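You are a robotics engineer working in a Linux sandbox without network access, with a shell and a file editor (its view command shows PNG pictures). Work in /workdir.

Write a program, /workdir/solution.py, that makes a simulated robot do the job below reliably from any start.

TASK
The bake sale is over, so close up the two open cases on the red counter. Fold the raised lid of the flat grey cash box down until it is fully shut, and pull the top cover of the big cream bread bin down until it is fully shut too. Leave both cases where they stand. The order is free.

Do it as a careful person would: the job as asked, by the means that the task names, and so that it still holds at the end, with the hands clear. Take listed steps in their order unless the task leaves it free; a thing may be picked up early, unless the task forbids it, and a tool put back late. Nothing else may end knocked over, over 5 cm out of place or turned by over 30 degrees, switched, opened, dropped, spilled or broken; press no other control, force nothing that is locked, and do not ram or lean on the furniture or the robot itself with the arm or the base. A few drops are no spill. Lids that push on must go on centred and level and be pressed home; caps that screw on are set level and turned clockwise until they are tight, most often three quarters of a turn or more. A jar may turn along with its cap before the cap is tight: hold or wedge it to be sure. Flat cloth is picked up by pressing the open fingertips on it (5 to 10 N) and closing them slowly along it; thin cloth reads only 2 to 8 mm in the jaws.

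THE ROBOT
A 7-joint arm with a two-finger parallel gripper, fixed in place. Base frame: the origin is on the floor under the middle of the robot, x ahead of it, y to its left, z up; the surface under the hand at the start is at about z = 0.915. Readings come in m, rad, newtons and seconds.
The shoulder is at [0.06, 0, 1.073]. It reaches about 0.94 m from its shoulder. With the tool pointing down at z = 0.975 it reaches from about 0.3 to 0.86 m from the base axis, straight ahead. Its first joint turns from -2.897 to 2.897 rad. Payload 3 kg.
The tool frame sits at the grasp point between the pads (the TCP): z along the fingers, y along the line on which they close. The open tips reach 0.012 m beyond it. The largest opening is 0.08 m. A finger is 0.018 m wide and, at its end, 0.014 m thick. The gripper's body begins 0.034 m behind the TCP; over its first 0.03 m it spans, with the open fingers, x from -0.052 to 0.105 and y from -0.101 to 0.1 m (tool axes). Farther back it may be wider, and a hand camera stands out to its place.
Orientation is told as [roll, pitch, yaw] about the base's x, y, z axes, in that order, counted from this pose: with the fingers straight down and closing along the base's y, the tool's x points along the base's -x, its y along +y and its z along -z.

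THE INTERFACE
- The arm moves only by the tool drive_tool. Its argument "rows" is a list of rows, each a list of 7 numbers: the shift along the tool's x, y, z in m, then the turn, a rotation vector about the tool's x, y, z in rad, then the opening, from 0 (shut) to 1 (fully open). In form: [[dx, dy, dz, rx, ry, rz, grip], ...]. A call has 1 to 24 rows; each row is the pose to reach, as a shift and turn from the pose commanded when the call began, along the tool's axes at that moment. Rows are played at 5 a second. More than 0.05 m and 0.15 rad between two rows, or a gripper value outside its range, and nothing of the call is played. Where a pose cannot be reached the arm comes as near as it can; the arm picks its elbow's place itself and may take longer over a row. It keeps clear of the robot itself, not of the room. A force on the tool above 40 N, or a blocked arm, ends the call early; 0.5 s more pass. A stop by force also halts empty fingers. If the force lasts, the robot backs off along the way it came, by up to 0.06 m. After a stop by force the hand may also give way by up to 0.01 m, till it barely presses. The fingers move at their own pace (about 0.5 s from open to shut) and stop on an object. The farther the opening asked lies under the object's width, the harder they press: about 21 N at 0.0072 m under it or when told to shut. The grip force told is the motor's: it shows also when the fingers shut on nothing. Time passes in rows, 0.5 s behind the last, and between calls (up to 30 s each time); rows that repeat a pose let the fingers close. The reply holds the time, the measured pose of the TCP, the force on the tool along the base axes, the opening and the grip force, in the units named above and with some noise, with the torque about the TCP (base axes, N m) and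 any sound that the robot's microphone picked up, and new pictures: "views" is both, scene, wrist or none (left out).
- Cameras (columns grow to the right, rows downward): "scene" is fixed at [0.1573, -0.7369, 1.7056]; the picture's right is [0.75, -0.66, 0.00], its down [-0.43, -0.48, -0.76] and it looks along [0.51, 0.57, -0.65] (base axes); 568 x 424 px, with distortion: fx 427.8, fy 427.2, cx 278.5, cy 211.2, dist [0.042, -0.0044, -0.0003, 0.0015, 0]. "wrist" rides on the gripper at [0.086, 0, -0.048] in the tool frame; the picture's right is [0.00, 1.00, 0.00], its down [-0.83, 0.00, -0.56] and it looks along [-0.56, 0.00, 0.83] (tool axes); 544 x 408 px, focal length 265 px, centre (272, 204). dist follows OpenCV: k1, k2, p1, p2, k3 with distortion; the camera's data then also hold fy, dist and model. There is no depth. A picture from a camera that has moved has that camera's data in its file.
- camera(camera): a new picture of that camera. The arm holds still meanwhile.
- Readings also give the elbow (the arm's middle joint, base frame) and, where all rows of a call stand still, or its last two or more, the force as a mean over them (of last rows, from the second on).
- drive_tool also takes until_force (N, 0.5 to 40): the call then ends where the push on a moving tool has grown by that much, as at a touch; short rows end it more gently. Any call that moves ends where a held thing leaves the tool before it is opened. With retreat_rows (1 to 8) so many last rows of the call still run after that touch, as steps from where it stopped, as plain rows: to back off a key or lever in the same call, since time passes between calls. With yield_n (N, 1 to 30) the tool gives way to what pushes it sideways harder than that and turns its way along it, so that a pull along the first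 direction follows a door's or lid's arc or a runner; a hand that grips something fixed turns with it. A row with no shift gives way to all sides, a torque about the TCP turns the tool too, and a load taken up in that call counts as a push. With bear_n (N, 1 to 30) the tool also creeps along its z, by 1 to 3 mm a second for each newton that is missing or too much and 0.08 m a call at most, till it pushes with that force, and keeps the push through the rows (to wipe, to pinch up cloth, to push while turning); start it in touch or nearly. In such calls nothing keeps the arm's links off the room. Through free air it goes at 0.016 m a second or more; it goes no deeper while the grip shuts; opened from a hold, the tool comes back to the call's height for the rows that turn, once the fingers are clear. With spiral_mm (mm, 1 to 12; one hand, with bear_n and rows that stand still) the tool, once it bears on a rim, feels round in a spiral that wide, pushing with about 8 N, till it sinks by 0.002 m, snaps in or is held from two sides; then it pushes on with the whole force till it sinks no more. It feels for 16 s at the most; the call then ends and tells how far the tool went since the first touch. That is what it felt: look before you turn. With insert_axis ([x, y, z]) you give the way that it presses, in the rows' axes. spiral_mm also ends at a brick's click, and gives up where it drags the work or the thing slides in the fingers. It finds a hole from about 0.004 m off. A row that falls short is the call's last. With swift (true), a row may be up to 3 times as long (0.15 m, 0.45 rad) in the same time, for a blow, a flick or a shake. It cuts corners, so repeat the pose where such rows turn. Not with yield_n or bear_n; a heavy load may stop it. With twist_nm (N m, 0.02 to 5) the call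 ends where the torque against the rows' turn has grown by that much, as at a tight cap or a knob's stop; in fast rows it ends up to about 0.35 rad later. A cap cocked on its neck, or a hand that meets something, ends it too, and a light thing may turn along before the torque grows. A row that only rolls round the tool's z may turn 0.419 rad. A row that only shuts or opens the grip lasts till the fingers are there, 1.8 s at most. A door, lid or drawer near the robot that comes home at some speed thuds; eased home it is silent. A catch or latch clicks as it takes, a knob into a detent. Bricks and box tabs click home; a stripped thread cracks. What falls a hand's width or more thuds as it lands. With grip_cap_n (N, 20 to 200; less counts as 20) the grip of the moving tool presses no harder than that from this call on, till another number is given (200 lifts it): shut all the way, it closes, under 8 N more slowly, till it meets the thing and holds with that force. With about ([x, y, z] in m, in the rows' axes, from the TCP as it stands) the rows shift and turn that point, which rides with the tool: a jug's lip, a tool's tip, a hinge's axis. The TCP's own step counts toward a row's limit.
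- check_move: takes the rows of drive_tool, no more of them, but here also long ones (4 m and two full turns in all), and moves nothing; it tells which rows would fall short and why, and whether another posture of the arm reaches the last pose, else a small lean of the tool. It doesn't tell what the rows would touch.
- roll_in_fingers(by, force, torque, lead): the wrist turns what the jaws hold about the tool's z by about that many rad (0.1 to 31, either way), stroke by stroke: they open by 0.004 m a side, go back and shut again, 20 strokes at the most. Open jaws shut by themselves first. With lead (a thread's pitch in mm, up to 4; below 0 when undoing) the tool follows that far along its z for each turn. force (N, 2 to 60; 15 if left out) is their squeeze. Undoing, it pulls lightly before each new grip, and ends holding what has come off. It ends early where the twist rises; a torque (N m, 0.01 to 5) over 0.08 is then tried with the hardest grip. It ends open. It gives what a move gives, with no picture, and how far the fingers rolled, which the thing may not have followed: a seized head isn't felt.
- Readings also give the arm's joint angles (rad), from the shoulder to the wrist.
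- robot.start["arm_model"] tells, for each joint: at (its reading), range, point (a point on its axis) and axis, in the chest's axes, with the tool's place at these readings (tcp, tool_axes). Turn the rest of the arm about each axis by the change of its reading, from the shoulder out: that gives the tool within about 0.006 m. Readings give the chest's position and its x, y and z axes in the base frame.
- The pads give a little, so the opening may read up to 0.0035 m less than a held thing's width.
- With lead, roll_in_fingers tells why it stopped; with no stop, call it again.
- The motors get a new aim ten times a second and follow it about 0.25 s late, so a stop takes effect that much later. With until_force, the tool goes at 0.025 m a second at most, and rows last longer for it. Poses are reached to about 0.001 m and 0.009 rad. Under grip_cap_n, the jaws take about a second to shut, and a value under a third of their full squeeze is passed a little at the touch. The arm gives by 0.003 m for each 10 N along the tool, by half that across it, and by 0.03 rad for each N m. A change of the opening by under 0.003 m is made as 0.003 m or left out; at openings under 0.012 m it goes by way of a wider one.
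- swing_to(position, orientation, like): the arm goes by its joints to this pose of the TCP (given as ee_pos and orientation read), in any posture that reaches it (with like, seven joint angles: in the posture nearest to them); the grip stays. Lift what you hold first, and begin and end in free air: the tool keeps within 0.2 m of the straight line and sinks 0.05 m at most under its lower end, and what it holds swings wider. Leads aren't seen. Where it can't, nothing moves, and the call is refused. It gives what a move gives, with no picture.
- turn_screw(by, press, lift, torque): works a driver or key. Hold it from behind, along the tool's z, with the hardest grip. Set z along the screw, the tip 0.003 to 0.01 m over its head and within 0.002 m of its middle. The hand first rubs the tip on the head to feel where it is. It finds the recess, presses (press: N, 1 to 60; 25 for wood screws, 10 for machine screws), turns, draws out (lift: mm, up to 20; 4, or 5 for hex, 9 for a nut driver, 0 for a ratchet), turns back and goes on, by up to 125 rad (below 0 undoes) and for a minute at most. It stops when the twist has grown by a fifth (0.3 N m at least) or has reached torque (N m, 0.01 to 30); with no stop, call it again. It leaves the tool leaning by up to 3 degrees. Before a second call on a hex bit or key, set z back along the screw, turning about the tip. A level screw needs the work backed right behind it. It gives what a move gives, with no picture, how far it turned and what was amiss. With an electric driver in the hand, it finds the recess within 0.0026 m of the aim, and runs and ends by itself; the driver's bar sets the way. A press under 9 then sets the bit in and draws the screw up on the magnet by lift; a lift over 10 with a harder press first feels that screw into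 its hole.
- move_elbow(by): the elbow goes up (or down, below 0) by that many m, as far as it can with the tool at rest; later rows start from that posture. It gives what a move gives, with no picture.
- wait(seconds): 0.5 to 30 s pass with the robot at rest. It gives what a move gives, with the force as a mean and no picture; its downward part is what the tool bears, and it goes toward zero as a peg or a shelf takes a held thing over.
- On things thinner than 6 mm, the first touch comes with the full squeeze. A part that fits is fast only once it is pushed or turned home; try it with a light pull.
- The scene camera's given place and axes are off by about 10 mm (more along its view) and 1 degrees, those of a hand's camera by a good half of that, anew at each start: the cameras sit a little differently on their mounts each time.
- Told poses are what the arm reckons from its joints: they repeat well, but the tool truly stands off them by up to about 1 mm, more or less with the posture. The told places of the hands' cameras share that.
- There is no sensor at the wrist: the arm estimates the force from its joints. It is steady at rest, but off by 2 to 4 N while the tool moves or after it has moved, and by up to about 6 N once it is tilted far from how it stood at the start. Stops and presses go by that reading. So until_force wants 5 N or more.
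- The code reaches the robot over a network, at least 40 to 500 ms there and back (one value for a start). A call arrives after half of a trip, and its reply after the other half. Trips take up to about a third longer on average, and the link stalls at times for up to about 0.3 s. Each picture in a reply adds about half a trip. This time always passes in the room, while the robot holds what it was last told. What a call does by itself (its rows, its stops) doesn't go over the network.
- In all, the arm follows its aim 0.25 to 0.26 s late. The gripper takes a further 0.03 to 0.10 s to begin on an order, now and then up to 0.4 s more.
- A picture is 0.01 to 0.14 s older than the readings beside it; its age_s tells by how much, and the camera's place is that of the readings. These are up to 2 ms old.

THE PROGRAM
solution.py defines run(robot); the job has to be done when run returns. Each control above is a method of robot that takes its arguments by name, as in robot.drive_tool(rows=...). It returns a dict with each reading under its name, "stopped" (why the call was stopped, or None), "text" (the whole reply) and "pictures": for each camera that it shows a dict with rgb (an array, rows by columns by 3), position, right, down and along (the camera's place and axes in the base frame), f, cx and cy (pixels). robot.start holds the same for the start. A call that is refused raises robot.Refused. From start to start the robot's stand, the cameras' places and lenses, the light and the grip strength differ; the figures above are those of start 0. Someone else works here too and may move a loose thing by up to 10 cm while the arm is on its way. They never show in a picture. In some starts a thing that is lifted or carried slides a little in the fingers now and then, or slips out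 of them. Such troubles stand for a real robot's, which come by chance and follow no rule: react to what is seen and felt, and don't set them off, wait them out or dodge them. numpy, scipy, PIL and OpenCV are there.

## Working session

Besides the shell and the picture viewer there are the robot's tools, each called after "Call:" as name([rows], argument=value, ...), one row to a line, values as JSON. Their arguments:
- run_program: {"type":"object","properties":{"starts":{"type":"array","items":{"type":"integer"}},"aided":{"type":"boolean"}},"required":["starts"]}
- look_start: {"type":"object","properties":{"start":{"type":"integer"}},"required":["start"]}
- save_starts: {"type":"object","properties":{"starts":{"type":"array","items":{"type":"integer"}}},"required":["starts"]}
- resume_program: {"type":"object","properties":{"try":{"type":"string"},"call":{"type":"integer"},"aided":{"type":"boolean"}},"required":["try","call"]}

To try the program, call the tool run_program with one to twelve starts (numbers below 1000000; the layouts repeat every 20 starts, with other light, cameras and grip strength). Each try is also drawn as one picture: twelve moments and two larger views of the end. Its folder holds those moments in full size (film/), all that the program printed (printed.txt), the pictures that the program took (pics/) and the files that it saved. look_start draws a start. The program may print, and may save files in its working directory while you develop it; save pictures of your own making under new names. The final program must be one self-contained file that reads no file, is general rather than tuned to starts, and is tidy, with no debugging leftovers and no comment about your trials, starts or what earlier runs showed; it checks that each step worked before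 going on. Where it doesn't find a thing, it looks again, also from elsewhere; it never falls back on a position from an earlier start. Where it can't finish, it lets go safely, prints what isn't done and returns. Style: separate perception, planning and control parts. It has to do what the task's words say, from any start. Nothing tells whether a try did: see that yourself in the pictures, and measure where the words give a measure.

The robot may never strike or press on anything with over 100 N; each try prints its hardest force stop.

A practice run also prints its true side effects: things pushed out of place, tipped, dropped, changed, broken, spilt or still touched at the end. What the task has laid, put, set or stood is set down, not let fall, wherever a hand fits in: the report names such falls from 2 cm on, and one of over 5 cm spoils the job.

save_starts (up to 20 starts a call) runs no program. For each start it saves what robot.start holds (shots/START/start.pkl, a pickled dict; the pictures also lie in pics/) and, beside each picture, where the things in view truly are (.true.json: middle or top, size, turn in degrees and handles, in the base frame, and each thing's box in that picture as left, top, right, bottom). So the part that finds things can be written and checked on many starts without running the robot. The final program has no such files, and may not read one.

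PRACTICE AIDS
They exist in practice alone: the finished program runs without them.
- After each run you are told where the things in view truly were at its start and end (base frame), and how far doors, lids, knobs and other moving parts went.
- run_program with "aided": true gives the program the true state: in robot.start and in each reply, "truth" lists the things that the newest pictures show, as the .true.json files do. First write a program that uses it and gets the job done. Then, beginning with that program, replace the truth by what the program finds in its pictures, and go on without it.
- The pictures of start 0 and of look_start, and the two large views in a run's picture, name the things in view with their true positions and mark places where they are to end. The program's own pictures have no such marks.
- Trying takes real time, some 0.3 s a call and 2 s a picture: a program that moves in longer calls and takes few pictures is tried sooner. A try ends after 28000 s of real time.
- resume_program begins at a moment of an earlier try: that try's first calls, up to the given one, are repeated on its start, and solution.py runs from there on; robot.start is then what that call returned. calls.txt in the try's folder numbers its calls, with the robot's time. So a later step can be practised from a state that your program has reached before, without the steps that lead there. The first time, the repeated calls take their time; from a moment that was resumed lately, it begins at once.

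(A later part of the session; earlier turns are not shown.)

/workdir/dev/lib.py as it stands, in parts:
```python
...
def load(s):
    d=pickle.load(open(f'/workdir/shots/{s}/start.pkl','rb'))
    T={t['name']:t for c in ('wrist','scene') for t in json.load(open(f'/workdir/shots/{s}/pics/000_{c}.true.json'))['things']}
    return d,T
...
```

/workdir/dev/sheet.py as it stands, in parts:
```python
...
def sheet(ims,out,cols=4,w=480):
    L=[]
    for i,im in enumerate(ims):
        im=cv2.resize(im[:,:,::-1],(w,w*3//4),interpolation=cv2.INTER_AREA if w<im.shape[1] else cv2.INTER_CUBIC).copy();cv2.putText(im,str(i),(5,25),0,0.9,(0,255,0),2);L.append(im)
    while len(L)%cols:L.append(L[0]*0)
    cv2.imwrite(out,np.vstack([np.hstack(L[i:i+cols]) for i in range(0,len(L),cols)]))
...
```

```bash
cd /workdir && ls runs && ls runs/007_start11 && cat runs/007_start11/printed.txt && cat runs/007_start11/trace.txt | cut -c1-260
```

```text
002_start0
003_start0
004_start0
005_start0
006_start20
006_start21
006_start22
006_start24
007_start11
007_start16
007_start29
007_start7
calls.txt
film
film.png
log.pkl
pics
printed.txt
solution.py
trace.txt
cash box: the lid slipped off the finger
cash box: the lid did not come home
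cash box: the lid did not come home
cash box: the lid did not come home
cash box: the lid did not come home
NOT DONE: the cash box is not shut.
The bread bin is shut.
  look 1 [(102.9, 0.591, 0.52), (65.0, 0.817, 0.166)]
find 3.4 [0.3125, 0.2806, 1.2145] F [-0.4, 1.9, -1.5] w 0.08 [1.1, -0.8, -0.2, 2.5, -0.2, 1.1, 0.3]   
  look 2 [(102.9, 0.591, 0.52), (65.0, 0.817, 0.166)]
survey 6.2 [0.4344, 0.3601, 1.1994] F [0.4, -0.4, -0.8] w 0.08 [1.1, -0.4, -0.3, 2.2, -0.1, 0.9, 0.1]   
  look 3 [(102.9, 0.591, 0.52), (65.0, 0.817, 0.166)]
survey 10.9 [0.5796, 0.4242, 1.2142] F [-1.7, 0.8, -1.5] w 0.08 [1.2, 0.0, -0.6, 1.9, 0.1, 0.6, -2.3]   
  look 4 [(102.9, 0.591, 0.52), (65.0, 0.817, 0.166)]
survey 12.9 [0.5352, 0.4656, 1.1648] F [-2.0, -0.1, -1.0] w 0.08 [1.3, 0.0, -0.5, 2.2, 0.2, 0.0, -1.7]   
  look 5 [(102.9, 0.591, 0.52), (65.0, 0.817, 0.166)]
survey 14.5 [0.5926, 0.5195, 1.1414] F [-1.8, 0.5, -2.0] w 0.0601 [1.2, 0.3, -0.4, 1.9, 0.6, 0.1, -2.1]   
  look 6 [(102.9, 0.591, 0.52), (65.0, 0.817, 0.166)]
  survey [0.592  0.5209 0.9689] 45.2 102.5 [  4.7  -0.9 -11.7  -5.5   1.5  -5.5]
tip_lid 17.2 [0.6087, 0.5383, 1.1333] F [-1.4, 0.2, -2.3] w 0.0601 [1.1, 0.4, -0.3, 1.8, 0.6, 0.1, -2.1]   
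tip_lid 19.8 [0.6091, 0.5384, 1.1198] F [-0.8, 0.9, 0.2] w 0.0602 [1.1, 0.4, -0.3, 1.8, 0.6, 0.1, -2.1] stopped in row 10: the force on the tool  
tip_lid 25.2 [0.5284, 0.4578, 1.1198] F [-1.2, 1.3, -2.5] w 0.0602 [1.4, 0.1, -0.6, 2.2, 0.1, 0.2, -1.7]   
  look 7 [(50.1, 0.59, 0.518), (65.0, 0.817, 0.166)]
let_go 26.8 [0.5283, 0.4577, 1.1196] F [-1.5, 1.0, -1.8] w 0.0601 [1.4, 0.1, -0.6, 2.2, 0.1, 0.2, -1.7]   
let_go 28.4 [0.5098, 0.4387, 1.1492] F [-1.9, 0.8, -1.9] w 0.0601 [1.4, -0.1, -0.6, 2.2, -0.1, 0.2, -1.5]  click 
find 32.0 [0.3168, 0.2766, 1.2167] F [0.5, 1.3, -0.8] w 0.08 [1.0, -0.8, -0.1, 2.5, -0.2, 1.1, 0.2]   
  look 8 [(-0.0, 0.589, 0.518), (65.0, 0.817, 0.166)]
survey 34.6 [0.4291, 0.3617, 1.1983] F [-0.3, -0.1, 0.3] w 0.08 [1.0, -0.3, -0.2, 2.2, -0.1, 0.9, 0.1]   
  look 9 [(-0.0, 0.589, 0.518), (65.0, 0.817, 0.166)]
survey 39.4 [0.5709, 0.4166, 1.2137] F [-0.1, 1.4, -0.4] w 0.08 [1.2, -0.0, -0.5, 1.9, 0.1, 0.6, -2.3]   
  look 10 [(-0.0, 0.589, 0.518), (65.0, 0.817, 0.166)]
  survey [0.5881 0.5199 0.9757] 45.3 -0.9 [  4.1  -2.1 -11.4 -18.4   6.5  -7.2]
press_lid 42.0 [0.4882, 0.4204, 1.0373] F [0.5, 0.8, -0.4] w 0.0 [1.3, 0.1, -0.5, 2.0, 0.1, 0.8, -1.7]   
press_lid 45.8 [0.4831, 0.416, 1.0106] F [0.4, 1.6, 20.6] w 0.0 [1.3, 0.2, -0.5, 2.1, 0.1, 0.8, -1.7]   
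press_lid 47.0 [0.4819, 0.4146, 1.0494] F [-0.4, 0.5, -1.3] w 0.0 [1.3, 0.1, -0.5, 2.1, 0.1, 0.9, -1.6]   
let_go 48.6 [0.482, 0.4146, 1.0495] F [-0.4, 0.5, -1.5] w 0.0241 [1.3, 0.1, -0.5, 2.1, 0.1, 0.9, -1.6]   
let_go 50.2 [0.4786, 0.4104, 1.0893] F [-0.3, 1.4, 0.8] w 0.0241 [1.3, 0.0, -0.5, 2.0, 0.0, 1.0, -1.6]   
find 54.3 [0.3144, 0.2786, 1.2147] F [-1.0, 1.0, -0.7] w 0.08 [1.0, -0.8, -0.1, 2.5, -0.1, 1.0, 0.2]   
  look 11 [(-0.0, 0.589, 0.518), (65.0, 0.817, 0.166)]
survey 56.8 [0.4296, 0.3608, 1.1991] F [-0.4, -0.2, -0.8] w 0.08 [1.0, -0.3, -0.2, 2.2, -0.1, 0.9, 0.1]   
  look 12 [(-0.0, 0.589, 0.518), (65.0, 0.817, 0.166)]
survey 61.5 [0.5711, 0.4187, 1.2139] F [-1.4, 1.3, -1.2] w 0.08 [1.1, -0.0, -0.4, 1.9, 0.1, 0.6, -2.3]   
  look 13 [(-0.0, 0.589, 0.518), (65.0, 0.817, 0.166)]
  survey [0.5878 0.5192 0.9752] 45.2 -0.6 [  3.7  -2.3 -11.6 -18.4   6.6  -6.3]
press_lid 64.1 [0.488, 0.4204, 1.037] F [-0.2, 0.9, 0.7] w 0.0 [1.2, 0.1, -0.5, 2.0, 0.1, 0.8, -1.6]   
press_lid 67.9 [0.4827, 0.415, 1.0106] F [-1.6, -1.3, 21.5] w 0.0 [1.2, 0.1, -0.4, 2.1, 0.1, 0.8, -1.6]   
press_lid 69.1 [0.4817, 0.4142, 1.0486] F [-0.7, 1.1, -1.0] w 0.0 [1.2, 0.1, -0.4, 2.1, 0.1, 0.9, -1.6]   
let_go 70.7 [0.4817, 0.4142, 1.0487] F [-0.7, 1.1, -0.9] w 0.0241 [1.2, 0.1, -0.4, 2.1, 0.1, 0.9, -1.6]   
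let_go 72.3 [0.4777, 0.41, 1.0887] F [-0.3, -0.2, -1.8] w 0.0241 [1.2, 0.0, -0.4, 2.0, 0.0, 1.0, -1.6]   
find 76.3 [0.3144, 0.2777, 1.214] F [-1.6, 0.8, -1.2] w 0.0797 [0.9, -0.8, -0.0, 2.5, -0.1, 1.0, 0.2]   
  look 14 [(-0.0, 0.589, 0.518), (65.0, 0.817, 0.166)]
survey 79.2 [0.4279, 0.3607, 1.1986] F [-1.3, 0.3, -1.0] w 0.0797 [0.9, -0.3, -0.1, 2.2, -0.1, 0.9, 0.0]   
  look 15 [(-0.0, 0.589, 0.518), (65.0, 0.817, 0.166)]
survey 83.9 [0.5705, 0.4165, 1.213] F [-1.3, -0.2, -1.9] w 0.0797 [1.0, -0.0, -0.4, 1.9, 0.1, 0.6, -2.3]   
  look 16 [(-0.0, 0.589, 0.518), (65.0, 0.817, 0.166)]
  survey [0.5874 0.5191 0.9753] 45.1 -0.8 [  4.3  -2.1 -11.2 -18.6   5.9  -3.8]
press_lid 86.5 [0.4879, 0.4194, 1.0371] F [-0.4, 0.4, -0.4] w 0.0 [1.2, 0.1, -0.4, 2.1, 0.1, 0.8, -1.6]   
press_lid 90.4 [0.4829, 0.4155, 1.0105] F [0.4, 0.3, 19.3] w 0.0 [1.1, 0.1, -0.4, 2.1, 0.1, 0.8, -1.6]   
press_lid 91.6 [0.481, 0.414, 1.0487] F [0.5, 2.1, -1.2] w 0.0 [1.1, 0.1, -0.4, 2.1, 0.0, 0.9, -1.6]   
let_go 93.2 [0.4811, 0.414, 1.0496] F [0.1, 1.6, -1.0] w 0.0241 [1.1, 0.1, -0.4, 2.1, 0.0, 0.9, -1.6]   
let_go 94.8 [0.4776, 0.4105, 1.0885] F [0.9, -0.4, -1.0] w 0.0241 [1.1, 0.0, -0.4, 2.0, 0.0, 0.9, -1.6]   
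find 98.7 [0.3144, 0.278, 1.2145] F [-1.2, 1.0, -0.6] w 0.0797 [0.9, -0.8, -0.0, 2.5, -0.1, 1.0, 0.2]   
  look 17 [(-0.0, 0.588, 0.517), (65.0, 0.817, 0.166)]
survey 101.3 [0.4289, 0.3603, 1.1996] F [-1.7, -0.3, 0.9] w 0.0797 [0.9, -0.3, -0.1, 2.2, -0.0, 0.9, 0.0]   
  look 18 [(-0.0, 0.588, 0.517), (65.0, 0.817, 0.166)]
survey 106.1 [0.5706, 0.4171, 1.2136] F [-1.6, 0.8, -0.6] w 0.0797 [1.0, -0.0, -0.3, 1.9, 0.1, 0.6, -2.3]   
  look 19 [(-0.0, 0.588, 0.517), (65.0, 0.817, 0.166)]
  survey [0.5877 0.5187 0.9744] 45.1 -0.5 [  4.   -1.8 -11.4 -16.2   6.3  -6. ]
press_lid 108.7 [0.488, 0.4191, 1.0363] F [0.2, 0.7, -0.7] w 0.0 [1.0, 0.1, -0.2, 2.1, 0.0, 0.8, -1.6]   
press_lid 112.5 [0.4837, 0.4145, 1.0106] F [0.4, 0.6, 19.0] w 0.0 [1.1, 0.1, -0.3, 2.1, 0.1, 0.8, -1.6]   
press_lid 113.7 [0.4822, 0.4127, 1.0485] F [-0.1, 0.4, -0.4] w 0.0 [1.1, 0.1, -0.3, 2.1, 0.0, 0.9, -1.6]   
let_go 115.3 [0.4822, 0.4128, 1.0482] F [0.0, 0.5, -0.1] w 0.0241 [1.1, 0.1, -0.3, 2.1, 0.0, 0.9, -1.6]   
let_go 116.9 [0.4785, 0.4092, 1.0884] F [0.3, -0.1, -0.2] w 0.0241 [1.1, 0.0, -0.3, 2.0, 0.0, 0.9, -1.6]   
  look 20 [(-0.0, 0.588, 0.516), (65.0, 0.817, 0.166)]
find 122.7 [0.4098, 0.0854, 1.2145] F [-0.1, 0.7, 0.2] w 0.08 [0.4, -0.9, -0.1, 2.6, -0.2, 1.1, 0.2]   
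  look 21 [(-0.0, 0.588, 0.516), (65.0, 0.817, 0.166)]
survey 126.2 [0.6195, 0.0046, 1.205] F [-0.7, 0.9, 0.2] w 0.08 [0.7, -0.2, -0.7, 1.9, 0.1, 1.2, -0.8]   
  look 22 [(-0.0, 0.588, 0.516), (65.0, 0.817, 0.166)]
survey 130.1 [0.7298, 0.1148, 1.2193] F [-0.7, 0.2, 0.1] w 0.08 [0.7, 0.1, -0.6, 1.8, 0.2, 0.8, -2.3]   
  look 23 [(-0.0, 0.588, 0.516), (65.0, 0.817, 0.166)]
survey 131.4 [0.759, 0.1259, 1.1679] F [-0.5, 1.2, -0.2] w 0.08 [0.8, 0.2, -0.7, 1.7, 0.3, 0.7, -2.3]   
  look 24 [(-0.0, 0.588, 0.516), (65.0, 0.817, 0.166)]
  survey [0.8162 0.1666 0.9251] 45.2 64.6 [  4.4  -0.4 -12.1  -3.9   4.6  -6. ]
shut_bin 133.2 [0.7659, 0.127, 1.155] F [-0.9, 0.2, -1.3] w 0.0357 [0.7, 0.3, -0.6, 1.7, 0.4, 0.7, -2.3]   
shut_bin 135.2 [0.7823, 0.1325, 1.1243] F [0.0, 1.7, -1.3] w 0.0357 [0.7, 0.4, -0.6, 1.7, 0.4, 0.7, -2.4]   
shut_bin 136.2 [0.7823, 0.1326, 1.1249] F [0.7, 1.6, 0.6] w 0.0079 [0.7, 0.4, -0.6, 1.7, 0.4, 0.7, -2.4]   
shut_bin 145.5 [0.6776, 0.0281, 0.9845] F [-1.8, -0.4, -0.6] w 0.0079 [0.4, 0.2, -0.3, 2.2, 1.4, 0.2, -3.4]   
shut_bin 149.7 [0.6747, 0.025, 0.967] F [-0.1, 0.5, 0.0] w 0.0079 [0.5, 0.2, -0.4, 2.2, 1.5, 0.3, -3.5] stopped in row 18: the force on the tool  
let_go 151.3 [0.6747, 0.025, 0.9671] F [-0.9, 0.6, -0.1] w 0.0239 [0.5, 0.2, -0.4, 2.2, 1.5, 0.3, -3.5]   
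let_go 152.9 [0.6502, 0.0153, 0.9975] F [-0.2, 1.0, -1.1] w 0.0239 [0.5, 0.1, -0.4, 2.3, 1.3, 0.2, -3.4]   
confirm_shut 157.4 [0.627, 0.0035, 1.2049] F [0.8, 1.1, -1.4] w 0.08 [0.1, -0.1, -0.2, 1.9, 0.2, 1.2, -0.9]   
  look 25 [(-0.0, 0.588, 0.516), (-0.0, 0.816, 0.166)]
```

```bash
cd /workdir/dev && cat data.py sheet.py t_cal.py lib.py; ls ../runs/007_start11/pics | head -30; for r in 007_start7 007_start16 007_start29; do echo == $r; cut -c1-200 ../runs/$r/trace.txt; done
```

```text
import pickle,glob,numpy as np
from scipy.spatial.transform import Rotation as Rot
def fill(r):
    if 'ee_pos' not in r:
        p=r['pictures']['wrist'];A=np.array([p['right'],p['down'],p['along']]).T
        R=A@np.array([[0,1,0],[-.8276,0,-.5614],[-.5614,0,.8276]])
        r.update(ee_pos=p['position']-R@[.085,0,-.048],orientation=Rot.from_matrix(R@np.diag([-1,1,-1])).as_euler('xyz'),width=.08)
    return r
def replies(run): return [fill(r) for r in pickle.load(open(f'/workdir/runs/{run}/log.pkl','rb')) if 'wrist' in r['pictures']]
def truth(P,r,default=None):
    out=[]
    for t in r.get('truth',default or []):
        k={'donation cash box lid':P.Box,'bread bin lid':P.Bin}.get(t['name'])
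        if k: out.append(P.Case(k,np.array([*t['pivot'][:2],.915+k.hinge_height]),np.arctan2(-t['axis'][0],t['axis'][1]),t['now']*P.DEG))
    return out
def view(P,r,c='wrist'): return P.View(r['pictures'][c],P.Pads(r) if c=='wrist' else None)
import sys,pickle,cv2,numpy as np
def sheet(ims,out,cols=4,w=480):
    L=[]
    for i,im in enumerate(ims):
        im=cv2.resize(im[:,:,::-1],(w,w*3//4),interpolation=cv2.INTER_AREA if w<im.shape[1] else cv2.INTER_CUBIC).copy();cv2.putText(im,str(i),(5,25),0,0.9,(0,255,0),2);L.append(im)
    while len(L)%cols:L.append(L[0]*0)
    cv2.imwrite(out,np.vstack([np.hstack(L[i:i+cols]) for i in range(0,len(L),cols)]))
def pics(run,c='wrist'):
    return [r['pictures'][c] for r in pickle.load(open(f'/workdir/runs/{run}/log.pkl','rb')) if c in r['pictures']]
import perc as P
from perc import *
from data import *
import time
np.set_printoptions(precision=1,suppress=True,linewidth=200)
for s in(20,21,22,24):
    R=replies(f'006_start{s}');T=truth(P,R[1])[0];c0=search_counter(Box,Box.raised,[view(P,R[0],c) for c in('scene','wrist')],AS_GIVEN)[0]
    V=[view(P,r) for r in R[1:7]];t=time.process_time();Z6=mount_from_pads(V[:1]);t1=time.process_time()
    c1=relocate(c0,V[1],Z6);print(Z6*1000,t1-t,time.process_time()-t1)
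    for use in([1,2],[1,2,4],[1,2,3,4]):
        t=time.process_time();c,m=fit_edges(c1,[V[i] for i in use],Z6,True,(12,8,5,3,2.5,2.5));t=time.process_time()-t
        tab=lambda c:c.to_base(on_lid(c.angle,.177,.0095))
        print(s,use,'hinge',1000*T.from_base(c.hinge),'tab',1000*(tab(c)-tab(T))@T.axes,'yaw %.1f ang %.1f'%((c.yaw-T.yaw)/DEG,c.angle/DEG),m*1000,[round(float(agreement(c,V[i],m)),2) for i in use],'%.2f'%EdgeMatch(V[1].pads,V[1],m,3).support)
import pickle,json,numpy as np,cv2
def load(s):
    d=pickle.load(open(f'/workdir/shots/{s}/start.pkl','rb'))
    T={t['name']:t for c in ('wrist','scene') for t in json.load(open(f'/workdir/shots/{s}/pics/000_{c}.true.json'))['things']}
    return d,T
def frames(T):
    """pose (x,y,yaw) of box hinge and bin pivot"""
    a=np.array(T['donation cash box lid']['pivot']);b=np.array(T['bread bin lid']['pivot'])
    ax=T['bread bin lid']['axis'];yaw=np.arctan2(-ax[0],ax[1])
    ax=T['donation cash box lid']['axis'];yaw2=np.arctan2(-ax[0],ax[1])
    return np.array([a[0],a[1],yaw2]),np.array([b[0],b[1],yaw])
def Rz(a): return np.array([[np.cos(a),-np.sin(a),0],[np.sin(a),np.cos(a),0],[0,0,1]])
def canon(p,T):
    f,_=frames(T);R=Rz(-f[2]);q=dict(p)
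    q['position']=R@(p['position']-[f[0],f[1],0])+[0.786,-0.1,0]
    for k in('right','down','along'):q[k]=R@p[k]
    return q
def K(p): return np.array([[p['f'],0,p['cx']],[0,p.get('fy',p['f']),p['cy']],[0,0,1]])
def ray(p,uv):
    n=cv2.undistortPoints(np.array(uv,float).reshape(-1,1,2),K(p),np.array(p.get('dist',np.zeros(5)),float)).reshape(-1,2)
    r=n[:,:1]*p['right']+n[:,1:]*p['down']+np.array(p['along']);return r/np.linalg.norm(r,axis=1,keepdims=True)
def hit(p,uv,ax,v):
    r=ray(p,uv);o=np.array(p['position']);return o+r*((v-o[ax])/r[:,ax])[:,None]
def proj(p,P):
    c=(np.atleast_2d(P)-p['position'])@np.array([p['right'],p['down'],p['along']]).T
    return cv2.projectPoints(c,np.zeros(3),np.zeros(3),K(p),np.array(p.get('dist',np.zeros(5)),float))[0].reshape(-1,2)
def tri(obs):
    A=np.zeros((3,3));b=np.zeros(3)
    for p,uv in obs:
        r=ray(p,uv)[0];M=np.eye(3)-np.outer(r,r);A+=M;b+=M@p['position']
    return np.linalg.solve(A,b)
000_scene.json
000_scene.png
000_wrist.json
000_wrist.png
001_scene.json
001_scene.png
003_wrist.json
003_wrist.png
006_wrist.json
006_wrist.png
008_wrist.json
008_wrist.png
011_wrist.json
011_wrist.png
013_wrist.json
013_wrist.png
019_wrist.json
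019_wrist.png
024_wrist.json
024_wrist.png
026_wrist.json
026_wrist.png
029_wrist.json
029_wrist.png
038_wrist.json
038_wrist.png
040_wrist.json
040_wrist.png
043_wrist.json
043_wrist.png
== 007_start7
  look 1 [(102.9, 0.0, 0.786), (65.0, 0.41, 0.695)]
find 4.9 [0.0035, 0.4202, 1.2152] F [2.9, -0.5, 1.9] w 0.08 [1.6, -0.7, 0.1, 2.4, 0.0, 1.0, 0.1]   
  look 2 [(102.9, 0.0, 0.786), (65.0, 0.41, 0.695)]
survey 8.6 [-0.0021, 0.5652, 1.1994] F [3.0, -0.6, 1.7] w 0.08 [1.5, -0.2, 0.2, 2.0, -0.0, 0.9, 0.1]   
  look 3 [(102.9, 0.0, 0.786), (65.0, 0.41, 0.695)]
survey 14.2 [0.0592, 0.7073, 1.2082] F [2.8, 0.7, 1.2] w 0.08 [1.4, 0.1, 0.2, 1.8, -0.0, 0.6, -2.1]   
  look 4 [(102.9, 0.0, 0.786), (65.0, 0.41, 0.695)]
survey 16.3 [0.0003, 0.7072, 1.163] F [4.5, 1.2, 1.8] w 0.08 [1.7, 0.2, -0.1, 2.0, -0.4, 0.1, -1.2]   
  look 5 [(102.9, 0.0, 0.786), (65.0, 0.41, 0.695)]
survey 18.1 [0.0001, 0.7871, 1.1409] F [3.7, -0.3, 1.8] w 0.0601 [1.6, 0.4, -0.0, 1.7, -0.3, 0.1, -1.2]   
  look 6 [(102.9, 0.0, 0.786), (65.0, 0.41, 0.695)]
  survey [1.000e-04 7.864e-01 9.684e-01] 90.3 102.7 [ 2.4 -2.  -3.6  1.4  0.4 -0.6]
tip_lid 21.0 [0.0007, 0.8107, 1.1322] F [4.8, -0.9, 2.2] w 0.0601 [1.6, 0.5, 0.0, 1.6, -0.3, 0.2, -1.3]   
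tip_lid 24.0 [0.0001, 0.8116, 1.1184] F [4.8, 1.1, 2.8] w 0.0601 [1.6, 0.5, -0.0, 1.6, -0.3, 0.1, -1.2] stopped in row 10: the force on the tool  
tip_lid 29.5 [0.0014, 0.6965, 1.119] F [2.6, 0.6, 0.2] w 0.0601 [1.5, 0.2, 0.1, 2.0, -0.3, 0.2, -1.3]   
  look 7 [(49.3, 0.0, 0.786), (65.0, 0.41, 0.695)]
shut_box 37.0 [0.0003, 0.6286, 1.0111] F [3.0, 1.3, 1.6] w 0.0797 [1.6, 0.2, 0.0, 2.3, -0.5, 0.1, -1.1]  click 
shut_box 38.3 [-0.0001, 0.6292, 1.0616] F [3.9, 0.7, 1.3] w 0.0797 [1.5, 0.1, 0.1, 2.3, -0.3, 0.2, -1.2]   
press_lid 40.2 [-0.0, 0.6454, 1.0308] F [0.8, -0.5, 1.8] w 0.0 [1.6, 0.3, 0.1, 1.9, -0.1, 0.9, -1.4]   
press_lid 43.6 [-0.0002, 0.6391, 1.0106] F [1.3, -0.9, 4.3] w 0.0 [1.6, 0.3, 0.1, 1.9, -0.1, 0.8, -1.4] stopped in row 14: the force on the tool  
press_lid 44.9 [0.0003, 0.639, 1.0599] F [0.9, -1.1, 0.1] w 0.0 [1.5, 0.2, 0.1, 1.8, -0.1, 0.9, -1.4]   
confirm_shut 49.0 [0.0018, 0.5659, 1.1968] F [1.9, 0.4, 1.7] w 0.08 [1.5, -0.2, 0.2, 2.1, -0.0, 0.9, 0.1]   
  look 8 [(-0.0, 0.0, 0.788), (65.0, 0.41, 0.695)]
  look 9 [(-0.0, 0.0, 0.788), (65.0, 0.41, 0.695)]
find 53.2 [0.2518, 0.3376, 1.2155] F [1.7, -0.4, 0.7] w 0.08 [1.2, -0.8, -0.1, 2.5, -0.2, 1.0, 0.2]   
  look 10 [(-0.0, 0.0, 0.788), (65.0, 0.41, 0.695)]
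survey 56.5 [0.3888, 0.4448, 1.2064] F [1.1, -1.1, 0.7] w 0.08 [1.4, -0.2, -0.5, 2.0, 0.1, 1.1, -0.7]   
  look 11 [(-0.0, 0.0, 0.788), (65.0, 0.41, 0.695)]
survey 60.6 [0.3873, 0.5962, 1.2203] F [2.7, 0.6, 0.1] w 0.08 [1.4, 0.1, -0.4, 1.8, 0.1, 0.8, -2.1]   
  look 12 [(-0.0, 0.0, 0.788), (65.0, 0.41, 0.695)]
survey 62.3 [0.3989, 0.6253, 1.169] F [2.2, -0.9, -0.2] w 0.08 [1.5, 0.2, -0.4, 1.7, 0.2, 0.7, -2.1]   
  look 13 [(-0.0, 0.0, 0.788), (65.0, 0.41, 0.695)]
  survey [0.4088 0.6954 0.9251] 90.5 64.7 [ 1.3 -1.9 -4.3  0.1  5.9 -4.6]
shut_bin 63.8 [0.4015, 0.6321, 1.154] F [2.2, -1.5, 0.4] w 0.0363 [1.5, 0.3, -0.4, 1.7, 0.2, 0.7, -2.2]   
shut_bin 65.9 [0.4097, 0.6477, 1.1242] F [1.7, -0.1, 1.5] w 0.0363 [1.4, 0.3, -0.4, 1.7, 0.3, 0.6, -2.2]   
shut_bin 67.0 [0.4095, 0.6479, 1.1238] F [2.4, 0.4, 2.3] w 0.0077 [1.4, 0.3, -0.4, 1.7, 0.3, 0.6, -2.2]   
shut_bin 76.5 [0.4092, 0.4991, 0.985] F [0.8, -1.7, 2.9] w 0.0077 [1.2, 0.2, -0.2, 2.2, 1.3, 0.1, -3.3]   
shut_bin 80.7 [0.4092, 0.4941, 0.9669] F [1.5, 0.5, 0.7] w 0.0081 [1.2, 0.2, -0.1, 2.2, 1.4, 0.1, -3.4] stopped in row 18: the force on the tool  
let_go 82.4 [0.4102, 0.495, 0.9671] F [3.0, 0.2, 1.5] w 0.0239 [1.2, 0.2, -0.1, 2.2, 1.4, 0.1, -3.4]   
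let_go 84.3 [0.4013, 0.4707, 0.9973] F [3.2, -0.5, 0.0] w 0.0239 [1.2, 0.1, -0.2, 2.3, 1.3, 0.1, -3.3]   
confirm_shut 88.8 [0.3919, 0.4463, 1.2049] F [1.8, -0.2, 0.8] w 0.0794 [0.8, -0.1, 0.1, 2.0, 0.2, 1.1, -0.8]   
  look 14 [(-0.0, 0.0, 0.788), (-0.0, 0.41, 0.695)]
== 007_start16
  look 1 [(102.9, 0.591, 0.52), (65.0, 0.817, 0.166)]
find 5.4 [0.2989, 0.2944, 1.2146] F [0.1, -0.9, 0.1] w 0.08 [0.2, -0.9, 0.5, 2.5, 0.5, 1.2, -0.3]   
  look 2 [(102.9, 0.591, 0.52), (65.0, 0.817, 0.166)]
survey 8.5 [0.4362, 0.3647, 1.1993] F [-1.2, 0.4, -0.2] w 0.08 [-0.0, -0.4, 0.7, 2.2, 0.4, 1.0, -0.3]   
  look 3 [(102.9, 0.591, 0.52), (65.0, 0.817, 0.166)]
survey 13.7 [0.5791, 0.4243, 1.2123] F [0.0, 1.5, 1.1] w 0.08 [0.1, 0.0, 0.5, 1.9, 0.1, 0.6, -2.3]   
  look 4 [(102.9, 0.591, 0.52), (65.0, 0.817, 0.166)]
survey 16.1 [0.5337, 0.465, 1.1637] F [0.4, -0.7, 0.1] w 0.08 [0.2, 0.0, 0.6, 2.2, -0.1, 0.0, -1.5]   
  look 5 [(102.9, 0.591, 0.52), (65.0, 0.817, 0.166)]
survey 18.3 [0.5906, 0.522, 1.1411] F [-1.2, 1.3, 0.9] w 0.0602 [0.4, 0.3, 0.3, 1.9, -0.4, 0.1, -1.3]   
  look 6 [(102.9, 0.591, 0.52), (65.0, 0.817, 0.166)]
  survey [0.5908 0.5221 0.9687] 45.3 102.3 [  0.3   1.3  -9.    3.2   2.6 -10.6]
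tip_lid 21.6 [0.6082, 0.5388, 1.1332] F [-0.2, 0.1, 0.4] w 0.0602 [0.4, 0.4, 0.3, 1.8, -0.4, 0.1, -1.3]   
tip_lid 24.3 [0.6084, 0.5386, 1.1191] F [-0.9, 1.5, 3.0] w 0.0602 [0.5, 0.4, 0.3, 1.8, -0.4, 0.1, -1.2] stopped in row 10: the force on the tool  
tip_lid 30.0 [0.5277, 0.4583, 1.1175] F [-0.3, 1.1, 2.8] w 0.0602 [0.2, 0.1, 0.6, 2.2, -0.1, 0.2, -1.5]   
  look 7 [(49.2, 0.59, 0.521), (65.0, 0.817, 0.166)]
shut_box 37.9 [0.4796, 0.4109, 1.0126] F [-0.1, 0.6, 0.1] w 0.0797 [0.2, 0.1, 0.5, 2.5, -0.1, -0.0, -1.5]  click 
shut_box 39.3 [0.4801, 0.4111, 1.0628] F [-0.2, -0.4, -0.3] w 0.0797 [0.2, -0.1, 0.6, 2.4, 0.2, 0.1, -1.7]   
press_lid 41.3 [0.4912, 0.4222, 1.0314] F [-0.5, -0.6, 2.0] w 0.0 [0.2, 0.2, 0.6, 2.0, -0.1, 0.8, -1.5]   
press_lid 44.9 [0.4873, 0.4186, 1.0111] F [-1.2, 0.1, 4.0] w 0.0 [0.2, 0.2, 0.6, 2.1, -0.1, 0.8, -1.5] stopped in row 14: the force on the tool  
press_lid 46.3 [0.4871, 0.4182, 1.0598] F [0.3, 0.9, 0.4] w 0.0 [0.2, 0.1, 0.6, 2.0, -0.1, 0.9, -1.5]   
confirm_shut 50.6 [0.4367, 0.3656, 1.1981] F [0.6, 2.1, 0.6] w 0.0797 [0.1, -0.4, 0.6, 2.2, 0.3, 1.0, -0.3]   
  look 8 [(-0.0, 0.592, 0.522), (65.0, 0.817, 0.166)]
  look 9 [(-0.0, 0.592, 0.522), (65.0, 0.817, 0.166)]
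find 54.9 [0.4074, 0.101, 1.2156] F [0.1, -1.0, 0.9] w 0.0797 [-0.1, -0.9, 0.3, 2.6, 0.3, 1.1, -0.2]   
  look 10 [(-0.0, 0.592, 0.522), (65.0, 0.817, 0.166)]
survey 58.7 [0.6227, 0.0042, 1.2046] F [0.1, 0.2, 0.6] w 0.0797 [-0.0, -0.1, -0.0, 1.9, 0.2, 1.2, -0.9]   
  look 11 [(-0.0, 0.592, 0.522), (65.0, 0.817, 0.166)]
survey 63.2 [0.732, 0.1162, 1.2186] F [0.3, -0.3, 0.8] w 0.0797 [0.1, 0.1, 0.1, 1.7, 0.1, 0.8, -2.2]   
  look 12 [(-0.0, 0.592, 0.522), (65.0, 0.817, 0.166)]
survey 65.2 [0.7581, 0.1273, 1.1683] F [1.4, 1.6, 1.1] w 0.0797 [0.1, 0.2, 0.1, 1.7, 0.1, 0.7, -2.2]   
  look 13 [(-0.0, 0.592, 0.522), (65.0, 0.817, 0.166)]
  survey [0.8157 0.1688 0.9244] 45.4 64.5 [ -0.9   1.1  -8.9   2.6   9.5 -11.9]
shut_bin 67.5 [0.7656, 0.1296, 1.1542] F [-1.3, -0.6, 1.3] w 0.0358 [0.1, 0.2, 0.1, 1.7, 0.1, 0.7, -2.2]   
shut_bin 69.7 [0.7826, 0.1349, 1.1245] F [0.3, 0.0, 1.6] w 0.0358 [0.1, 0.3, 0.1, 1.7, 0.1, 0.6, -2.2]   
shut_bin 70.9 [0.7827, 0.1352, 1.1238] F [0.3, 0.9, 1.6] w 0.008 [0.1, 0.3, 0.1, 1.7, 0.1, 0.6, -2.2]   
shut_bin 80.5 [0.6777, 0.0298, 0.9845] F [-3.8, 4.2, 4.0] w 0.008 [-0.3, 0.2, 0.4, 2.2, 1.2, 0.1, -3.3]   
shut_bin 84.9 [0.6744, 0.0265, 0.9664] F [-3.9, 2.7, 4.7] w 0.008 [-0.3, 0.2, 0.4, 2.2, 1.3, 0.1, -3.4] stopped in row 18: the force on the tool  
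let_go 86.8 [0.6761, 0.0251, 0.9656] F [-1.7, -0.1, -0.1] w 0.024 [-0.3, 0.2, 0.4, 2.2, 1.3, 0.1, -3.4]   
let_go 88.8 [0.6522, 0.0145, 0.9964] F [0.3, 1.3, 0.0] w 0.024 [-0.3, 0.1, 0.4, 2.3, 1.2, 0.2, -3.4]   
confirm_shut 93.4 [0.6266, 0.0044, 1.204] F [0.7, 1.3, 1.6] w 0.08 [-0.6, -0.1, 0.6, 1.9, 0.3, 1.2, -1.0]   
  look 14 [(-0.0, 0.592, 0.522), (-0.0, 0.816, 0.166)]
== 007_start29
  look 1 [(102.9, 0.786, -0.1), (65.0, 0.695, -0.51)]
find 3.5 [0.4169, -0.0535, 1.2146] F [-1.9, -1.9, -0.7] w 0.0799 [-0.2, -0.9, 0.1, 2.6, 0.1, 1.1, -0.1]   
  look 2 [(102.9, 0.786, -0.1), (65.0, 0.695, -0.51)]
survey 6.9 [0.5694, -0.097, 1.2004] F [-1.5, -1.2, -0.8] w 0.0799 [-0.2, -0.3, -0.0, 2.2, 0.1, 0.9, -0.2]   
  look 3 [(102.9, 0.786, -0.1), (65.0, 0.695, -0.51)]
survey 12.1 [0.7046, -0.1613, 1.2086] F [-2.3, -1.4, 0.4] w 0.0799 [-0.0, 0.0, -0.2, 1.9, 0.2, 0.6, -2.5]   
  look 4 [(102.9, 0.786, -0.1), (65.0, 0.695, -0.51)]
survey 14.5 [0.7069, -0.0997, 1.1641] F [-1.4, -2.2, 0.8] w 0.0799 [0.1, 0.0, -0.1, 2.2, 0.8, 0.1, -2.4]   
  look 5 [(102.9, 0.786, -0.1), (65.0, 0.695, -0.51)]
survey 16.6 [0.7886, -0.1009, 1.1413] F [-3.4, -1.8, -0.8] w 0.0601 [0.0, 0.3, -0.1, 1.9, 0.8, 0.1, -2.3]   
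  look 6 [(102.9, 0.786, -0.1), (65.0, 0.695, -0.51)]
  survey [ 0.786  -0.1011  0.9692] 0.1 103.3 [-1.6  3.3  6.2 10.  -2.2  1.3]
tip_lid 19.8 [0.8121, -0.1015, 1.1324] F [-1.3, -2.0, -1.1] w 0.0598 [0.0, 0.3, -0.1, 1.8, 0.7, 0.1, -2.3]   
tip_lid 21.8 [0.8121, -0.1012, 1.1263] F [-2.3, -1.4, -0.7] w 0.0601 [0.0, 0.3, -0.1, 1.8, 0.8, 0.1, -2.4] stopped in row 6: the force on the tool   
tip_lid 27.6 [0.6957, -0.1009, 1.1229] F [-1.9, -1.2, -1.5] w 0.0601 [0.1, 0.0, -0.3, 2.2, 0.4, 0.2, -2.1]   
  look 7 [(50.0, 0.786, -0.1), (65.0, 0.695, -0.51)]
shut_box 35.4 [0.6294, -0.1015, 1.0112] F [-0.6, -1.7, -0.8] w 0.0796 [0.1, 0.0, -0.2, 2.4, 0.9, 0.1, -2.5]  click 
shut_box 36.8 [0.6289, -0.1025, 1.0618] F [-2.1, -1.1, -1.4] w 0.0796 [0.1, -0.1, -0.2, 2.4, 0.5, 0.2, -2.2]   
press_lid 38.8 [0.6452, -0.1017, 1.0306] F [-1.4, -1.3, -0.6] w 0.0 [0.0, 0.1, -0.2, 2.1, 0.1, 0.8, -1.8]   
press_lid 42.2 [0.6402, -0.102, 1.0116] F [-1.2, -0.3, 2.8] w 0.0 [0.0, 0.1, -0.2, 2.1, 0.1, 0.8, -1.8] stopped in row 13: the force on the tool  
press_lid 43.6 [0.6395, -0.1015, 1.0606] F [0.5, -0.2, -1.3] w 0.0 [0.0, 0.1, -0.2, 2.1, 0.0, 0.9, -1.8]   
confirm_shut 48.0 [0.5653, -0.102, 1.198] F [-1.8, -1.4, 0.5] w 0.0796 [-0.1, -0.3, -0.1, 2.2, 0.1, 0.9, -0.2]   
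  look 8 [(-0.0, 0.788, -0.1), (65.0, 0.695, -0.51)]
  look 9 [(-0.0, 0.788, -0.1), (65.0, 0.695, -0.51)]
find 52.1 [0.4193, -0.0199, 1.2151] F [-0.6, -1.6, 0.5] w 0.0796 [-0.1, -0.9, 0.0, 2.6, 0.1, 1.1, -0.1]   
  look 10 [(-0.0, 0.788, -0.1), (65.0, 0.695, -0.51)]
survey 57.0 [0.4507, -0.4922, 1.206] F [-1.1, -0.3, -0.1] w 0.0796 [-0.3, 0.2, -0.8, 1.6, 0.3, 1.3, -1.1]   
  look 11 [(-0.0, 0.788, -0.1), (65.0, 0.695, -0.51)]
survey 61.3 [0.5975, -0.4845, 1.2221] F [-2.5, -0.8, -0.3] w 0.0796 [-0.3, 0.3, -0.5, 1.6, 0.3, 0.9, -2.4]   
  look 12 [(-0.0, 0.788, -0.1), (65.0, 0.695, -0.51)]
survey 63.3 [0.6256, -0.4976, 1.1688] F [-0.9, -0.4, -0.4] w 0.0796 [-0.3, 0.4, -0.5, 1.5, 0.4, 0.8, -2.5]   
  look 13 [(-0.0, 0.788, -0.1), (65.0, 0.695, -0.51)]
  survey [ 0.6946 -0.5111  0.9267] -0.1 64.5 [-1.4  2.8  6.1  8.2 -2.3  1.7]
shut_bin 65.6 [0.6314, -0.5027, 1.1562] F [-2.6, 0.0, -1.3] w 0.0364 [-0.3, 0.4, -0.5, 1.5, 0.4, 0.8, -2.5]   
shut_bin 67.8 [0.6466, -0.5116, 1.1263] F [-2.0, -0.8, -0.7] w 0.0364 [-0.4, 0.5, -0.4, 1.5, 0.5, 0.7, -2.5]   
shut_bin 69.1 [0.6466, -0.5116, 1.1262] F [-2.1, -0.5, 0.2] w 0.0079 [-0.4, 0.5, -0.4, 1.5, 0.5, 0.7, -2.5]   
shut_bin 78.7 [0.4979, -0.5113, 0.987] F [-2.6, -1.3, 1.7] w 0.0079 [-0.6, 0.3, -0.2, 2.0, 1.2, 0.4, -3.4]   
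shut_bin 83.6 [0.4929, -0.5113, 0.9673] F [0.0, -1.8, 0.9] w 0.0079 [-0.6, 0.4, -0.2, 2.0, 1.3, 0.3, -3.5] stopped in row 20: the force on the tool  
let_go 85.4 [0.4934, -0.5106, 0.9676] F [-0.5, -1.7, 0.4] w 0.0238 [-0.6, 0.3, -0.2, 2.0, 1.3, 0.3, -3.5]   
let_go 87.4 [0.4699, -0.5008, 0.9974] F [-1.5, -0.9, -1.1] w 0.0238 [-0.6, 0.2, -0.2, 2.1, 1.2, 0.4, -3.4]   
confirm_shut 92.0 [0.4465, -0.4901, 1.2073] F [-1.0, -1.3, 0.6] w 0.0799 [-0.6, 0.1, -0.4, 1.6, 0.3, 1.3, -1.0]   
  look 14 [(-0.0, 0.788, -0.1), (-0.0, 0.695, -0.51)]
```

```bash
cd /workdir/dev && export OMP_NUM_THREADS=1 OPENBLAS_NUM_THREADS=1 && cat > t_slip.py <<'E'
import perc as P, pickle
from perc import *
from data import *
from sheet import *
ims=[]
for s in (7,11,16,29):
    L=pickle.load(open(f'/workdir/runs/007_start{s}/log.pkl','rb'))
    for i in (5,6,7): ims.append(np.asarray(L[i]['pictures']['wrist']['rgb']))
sheet(ims,'/tmp/a.png',3,544)
E
python3 t_slip.py
```

```text
(no output)
```

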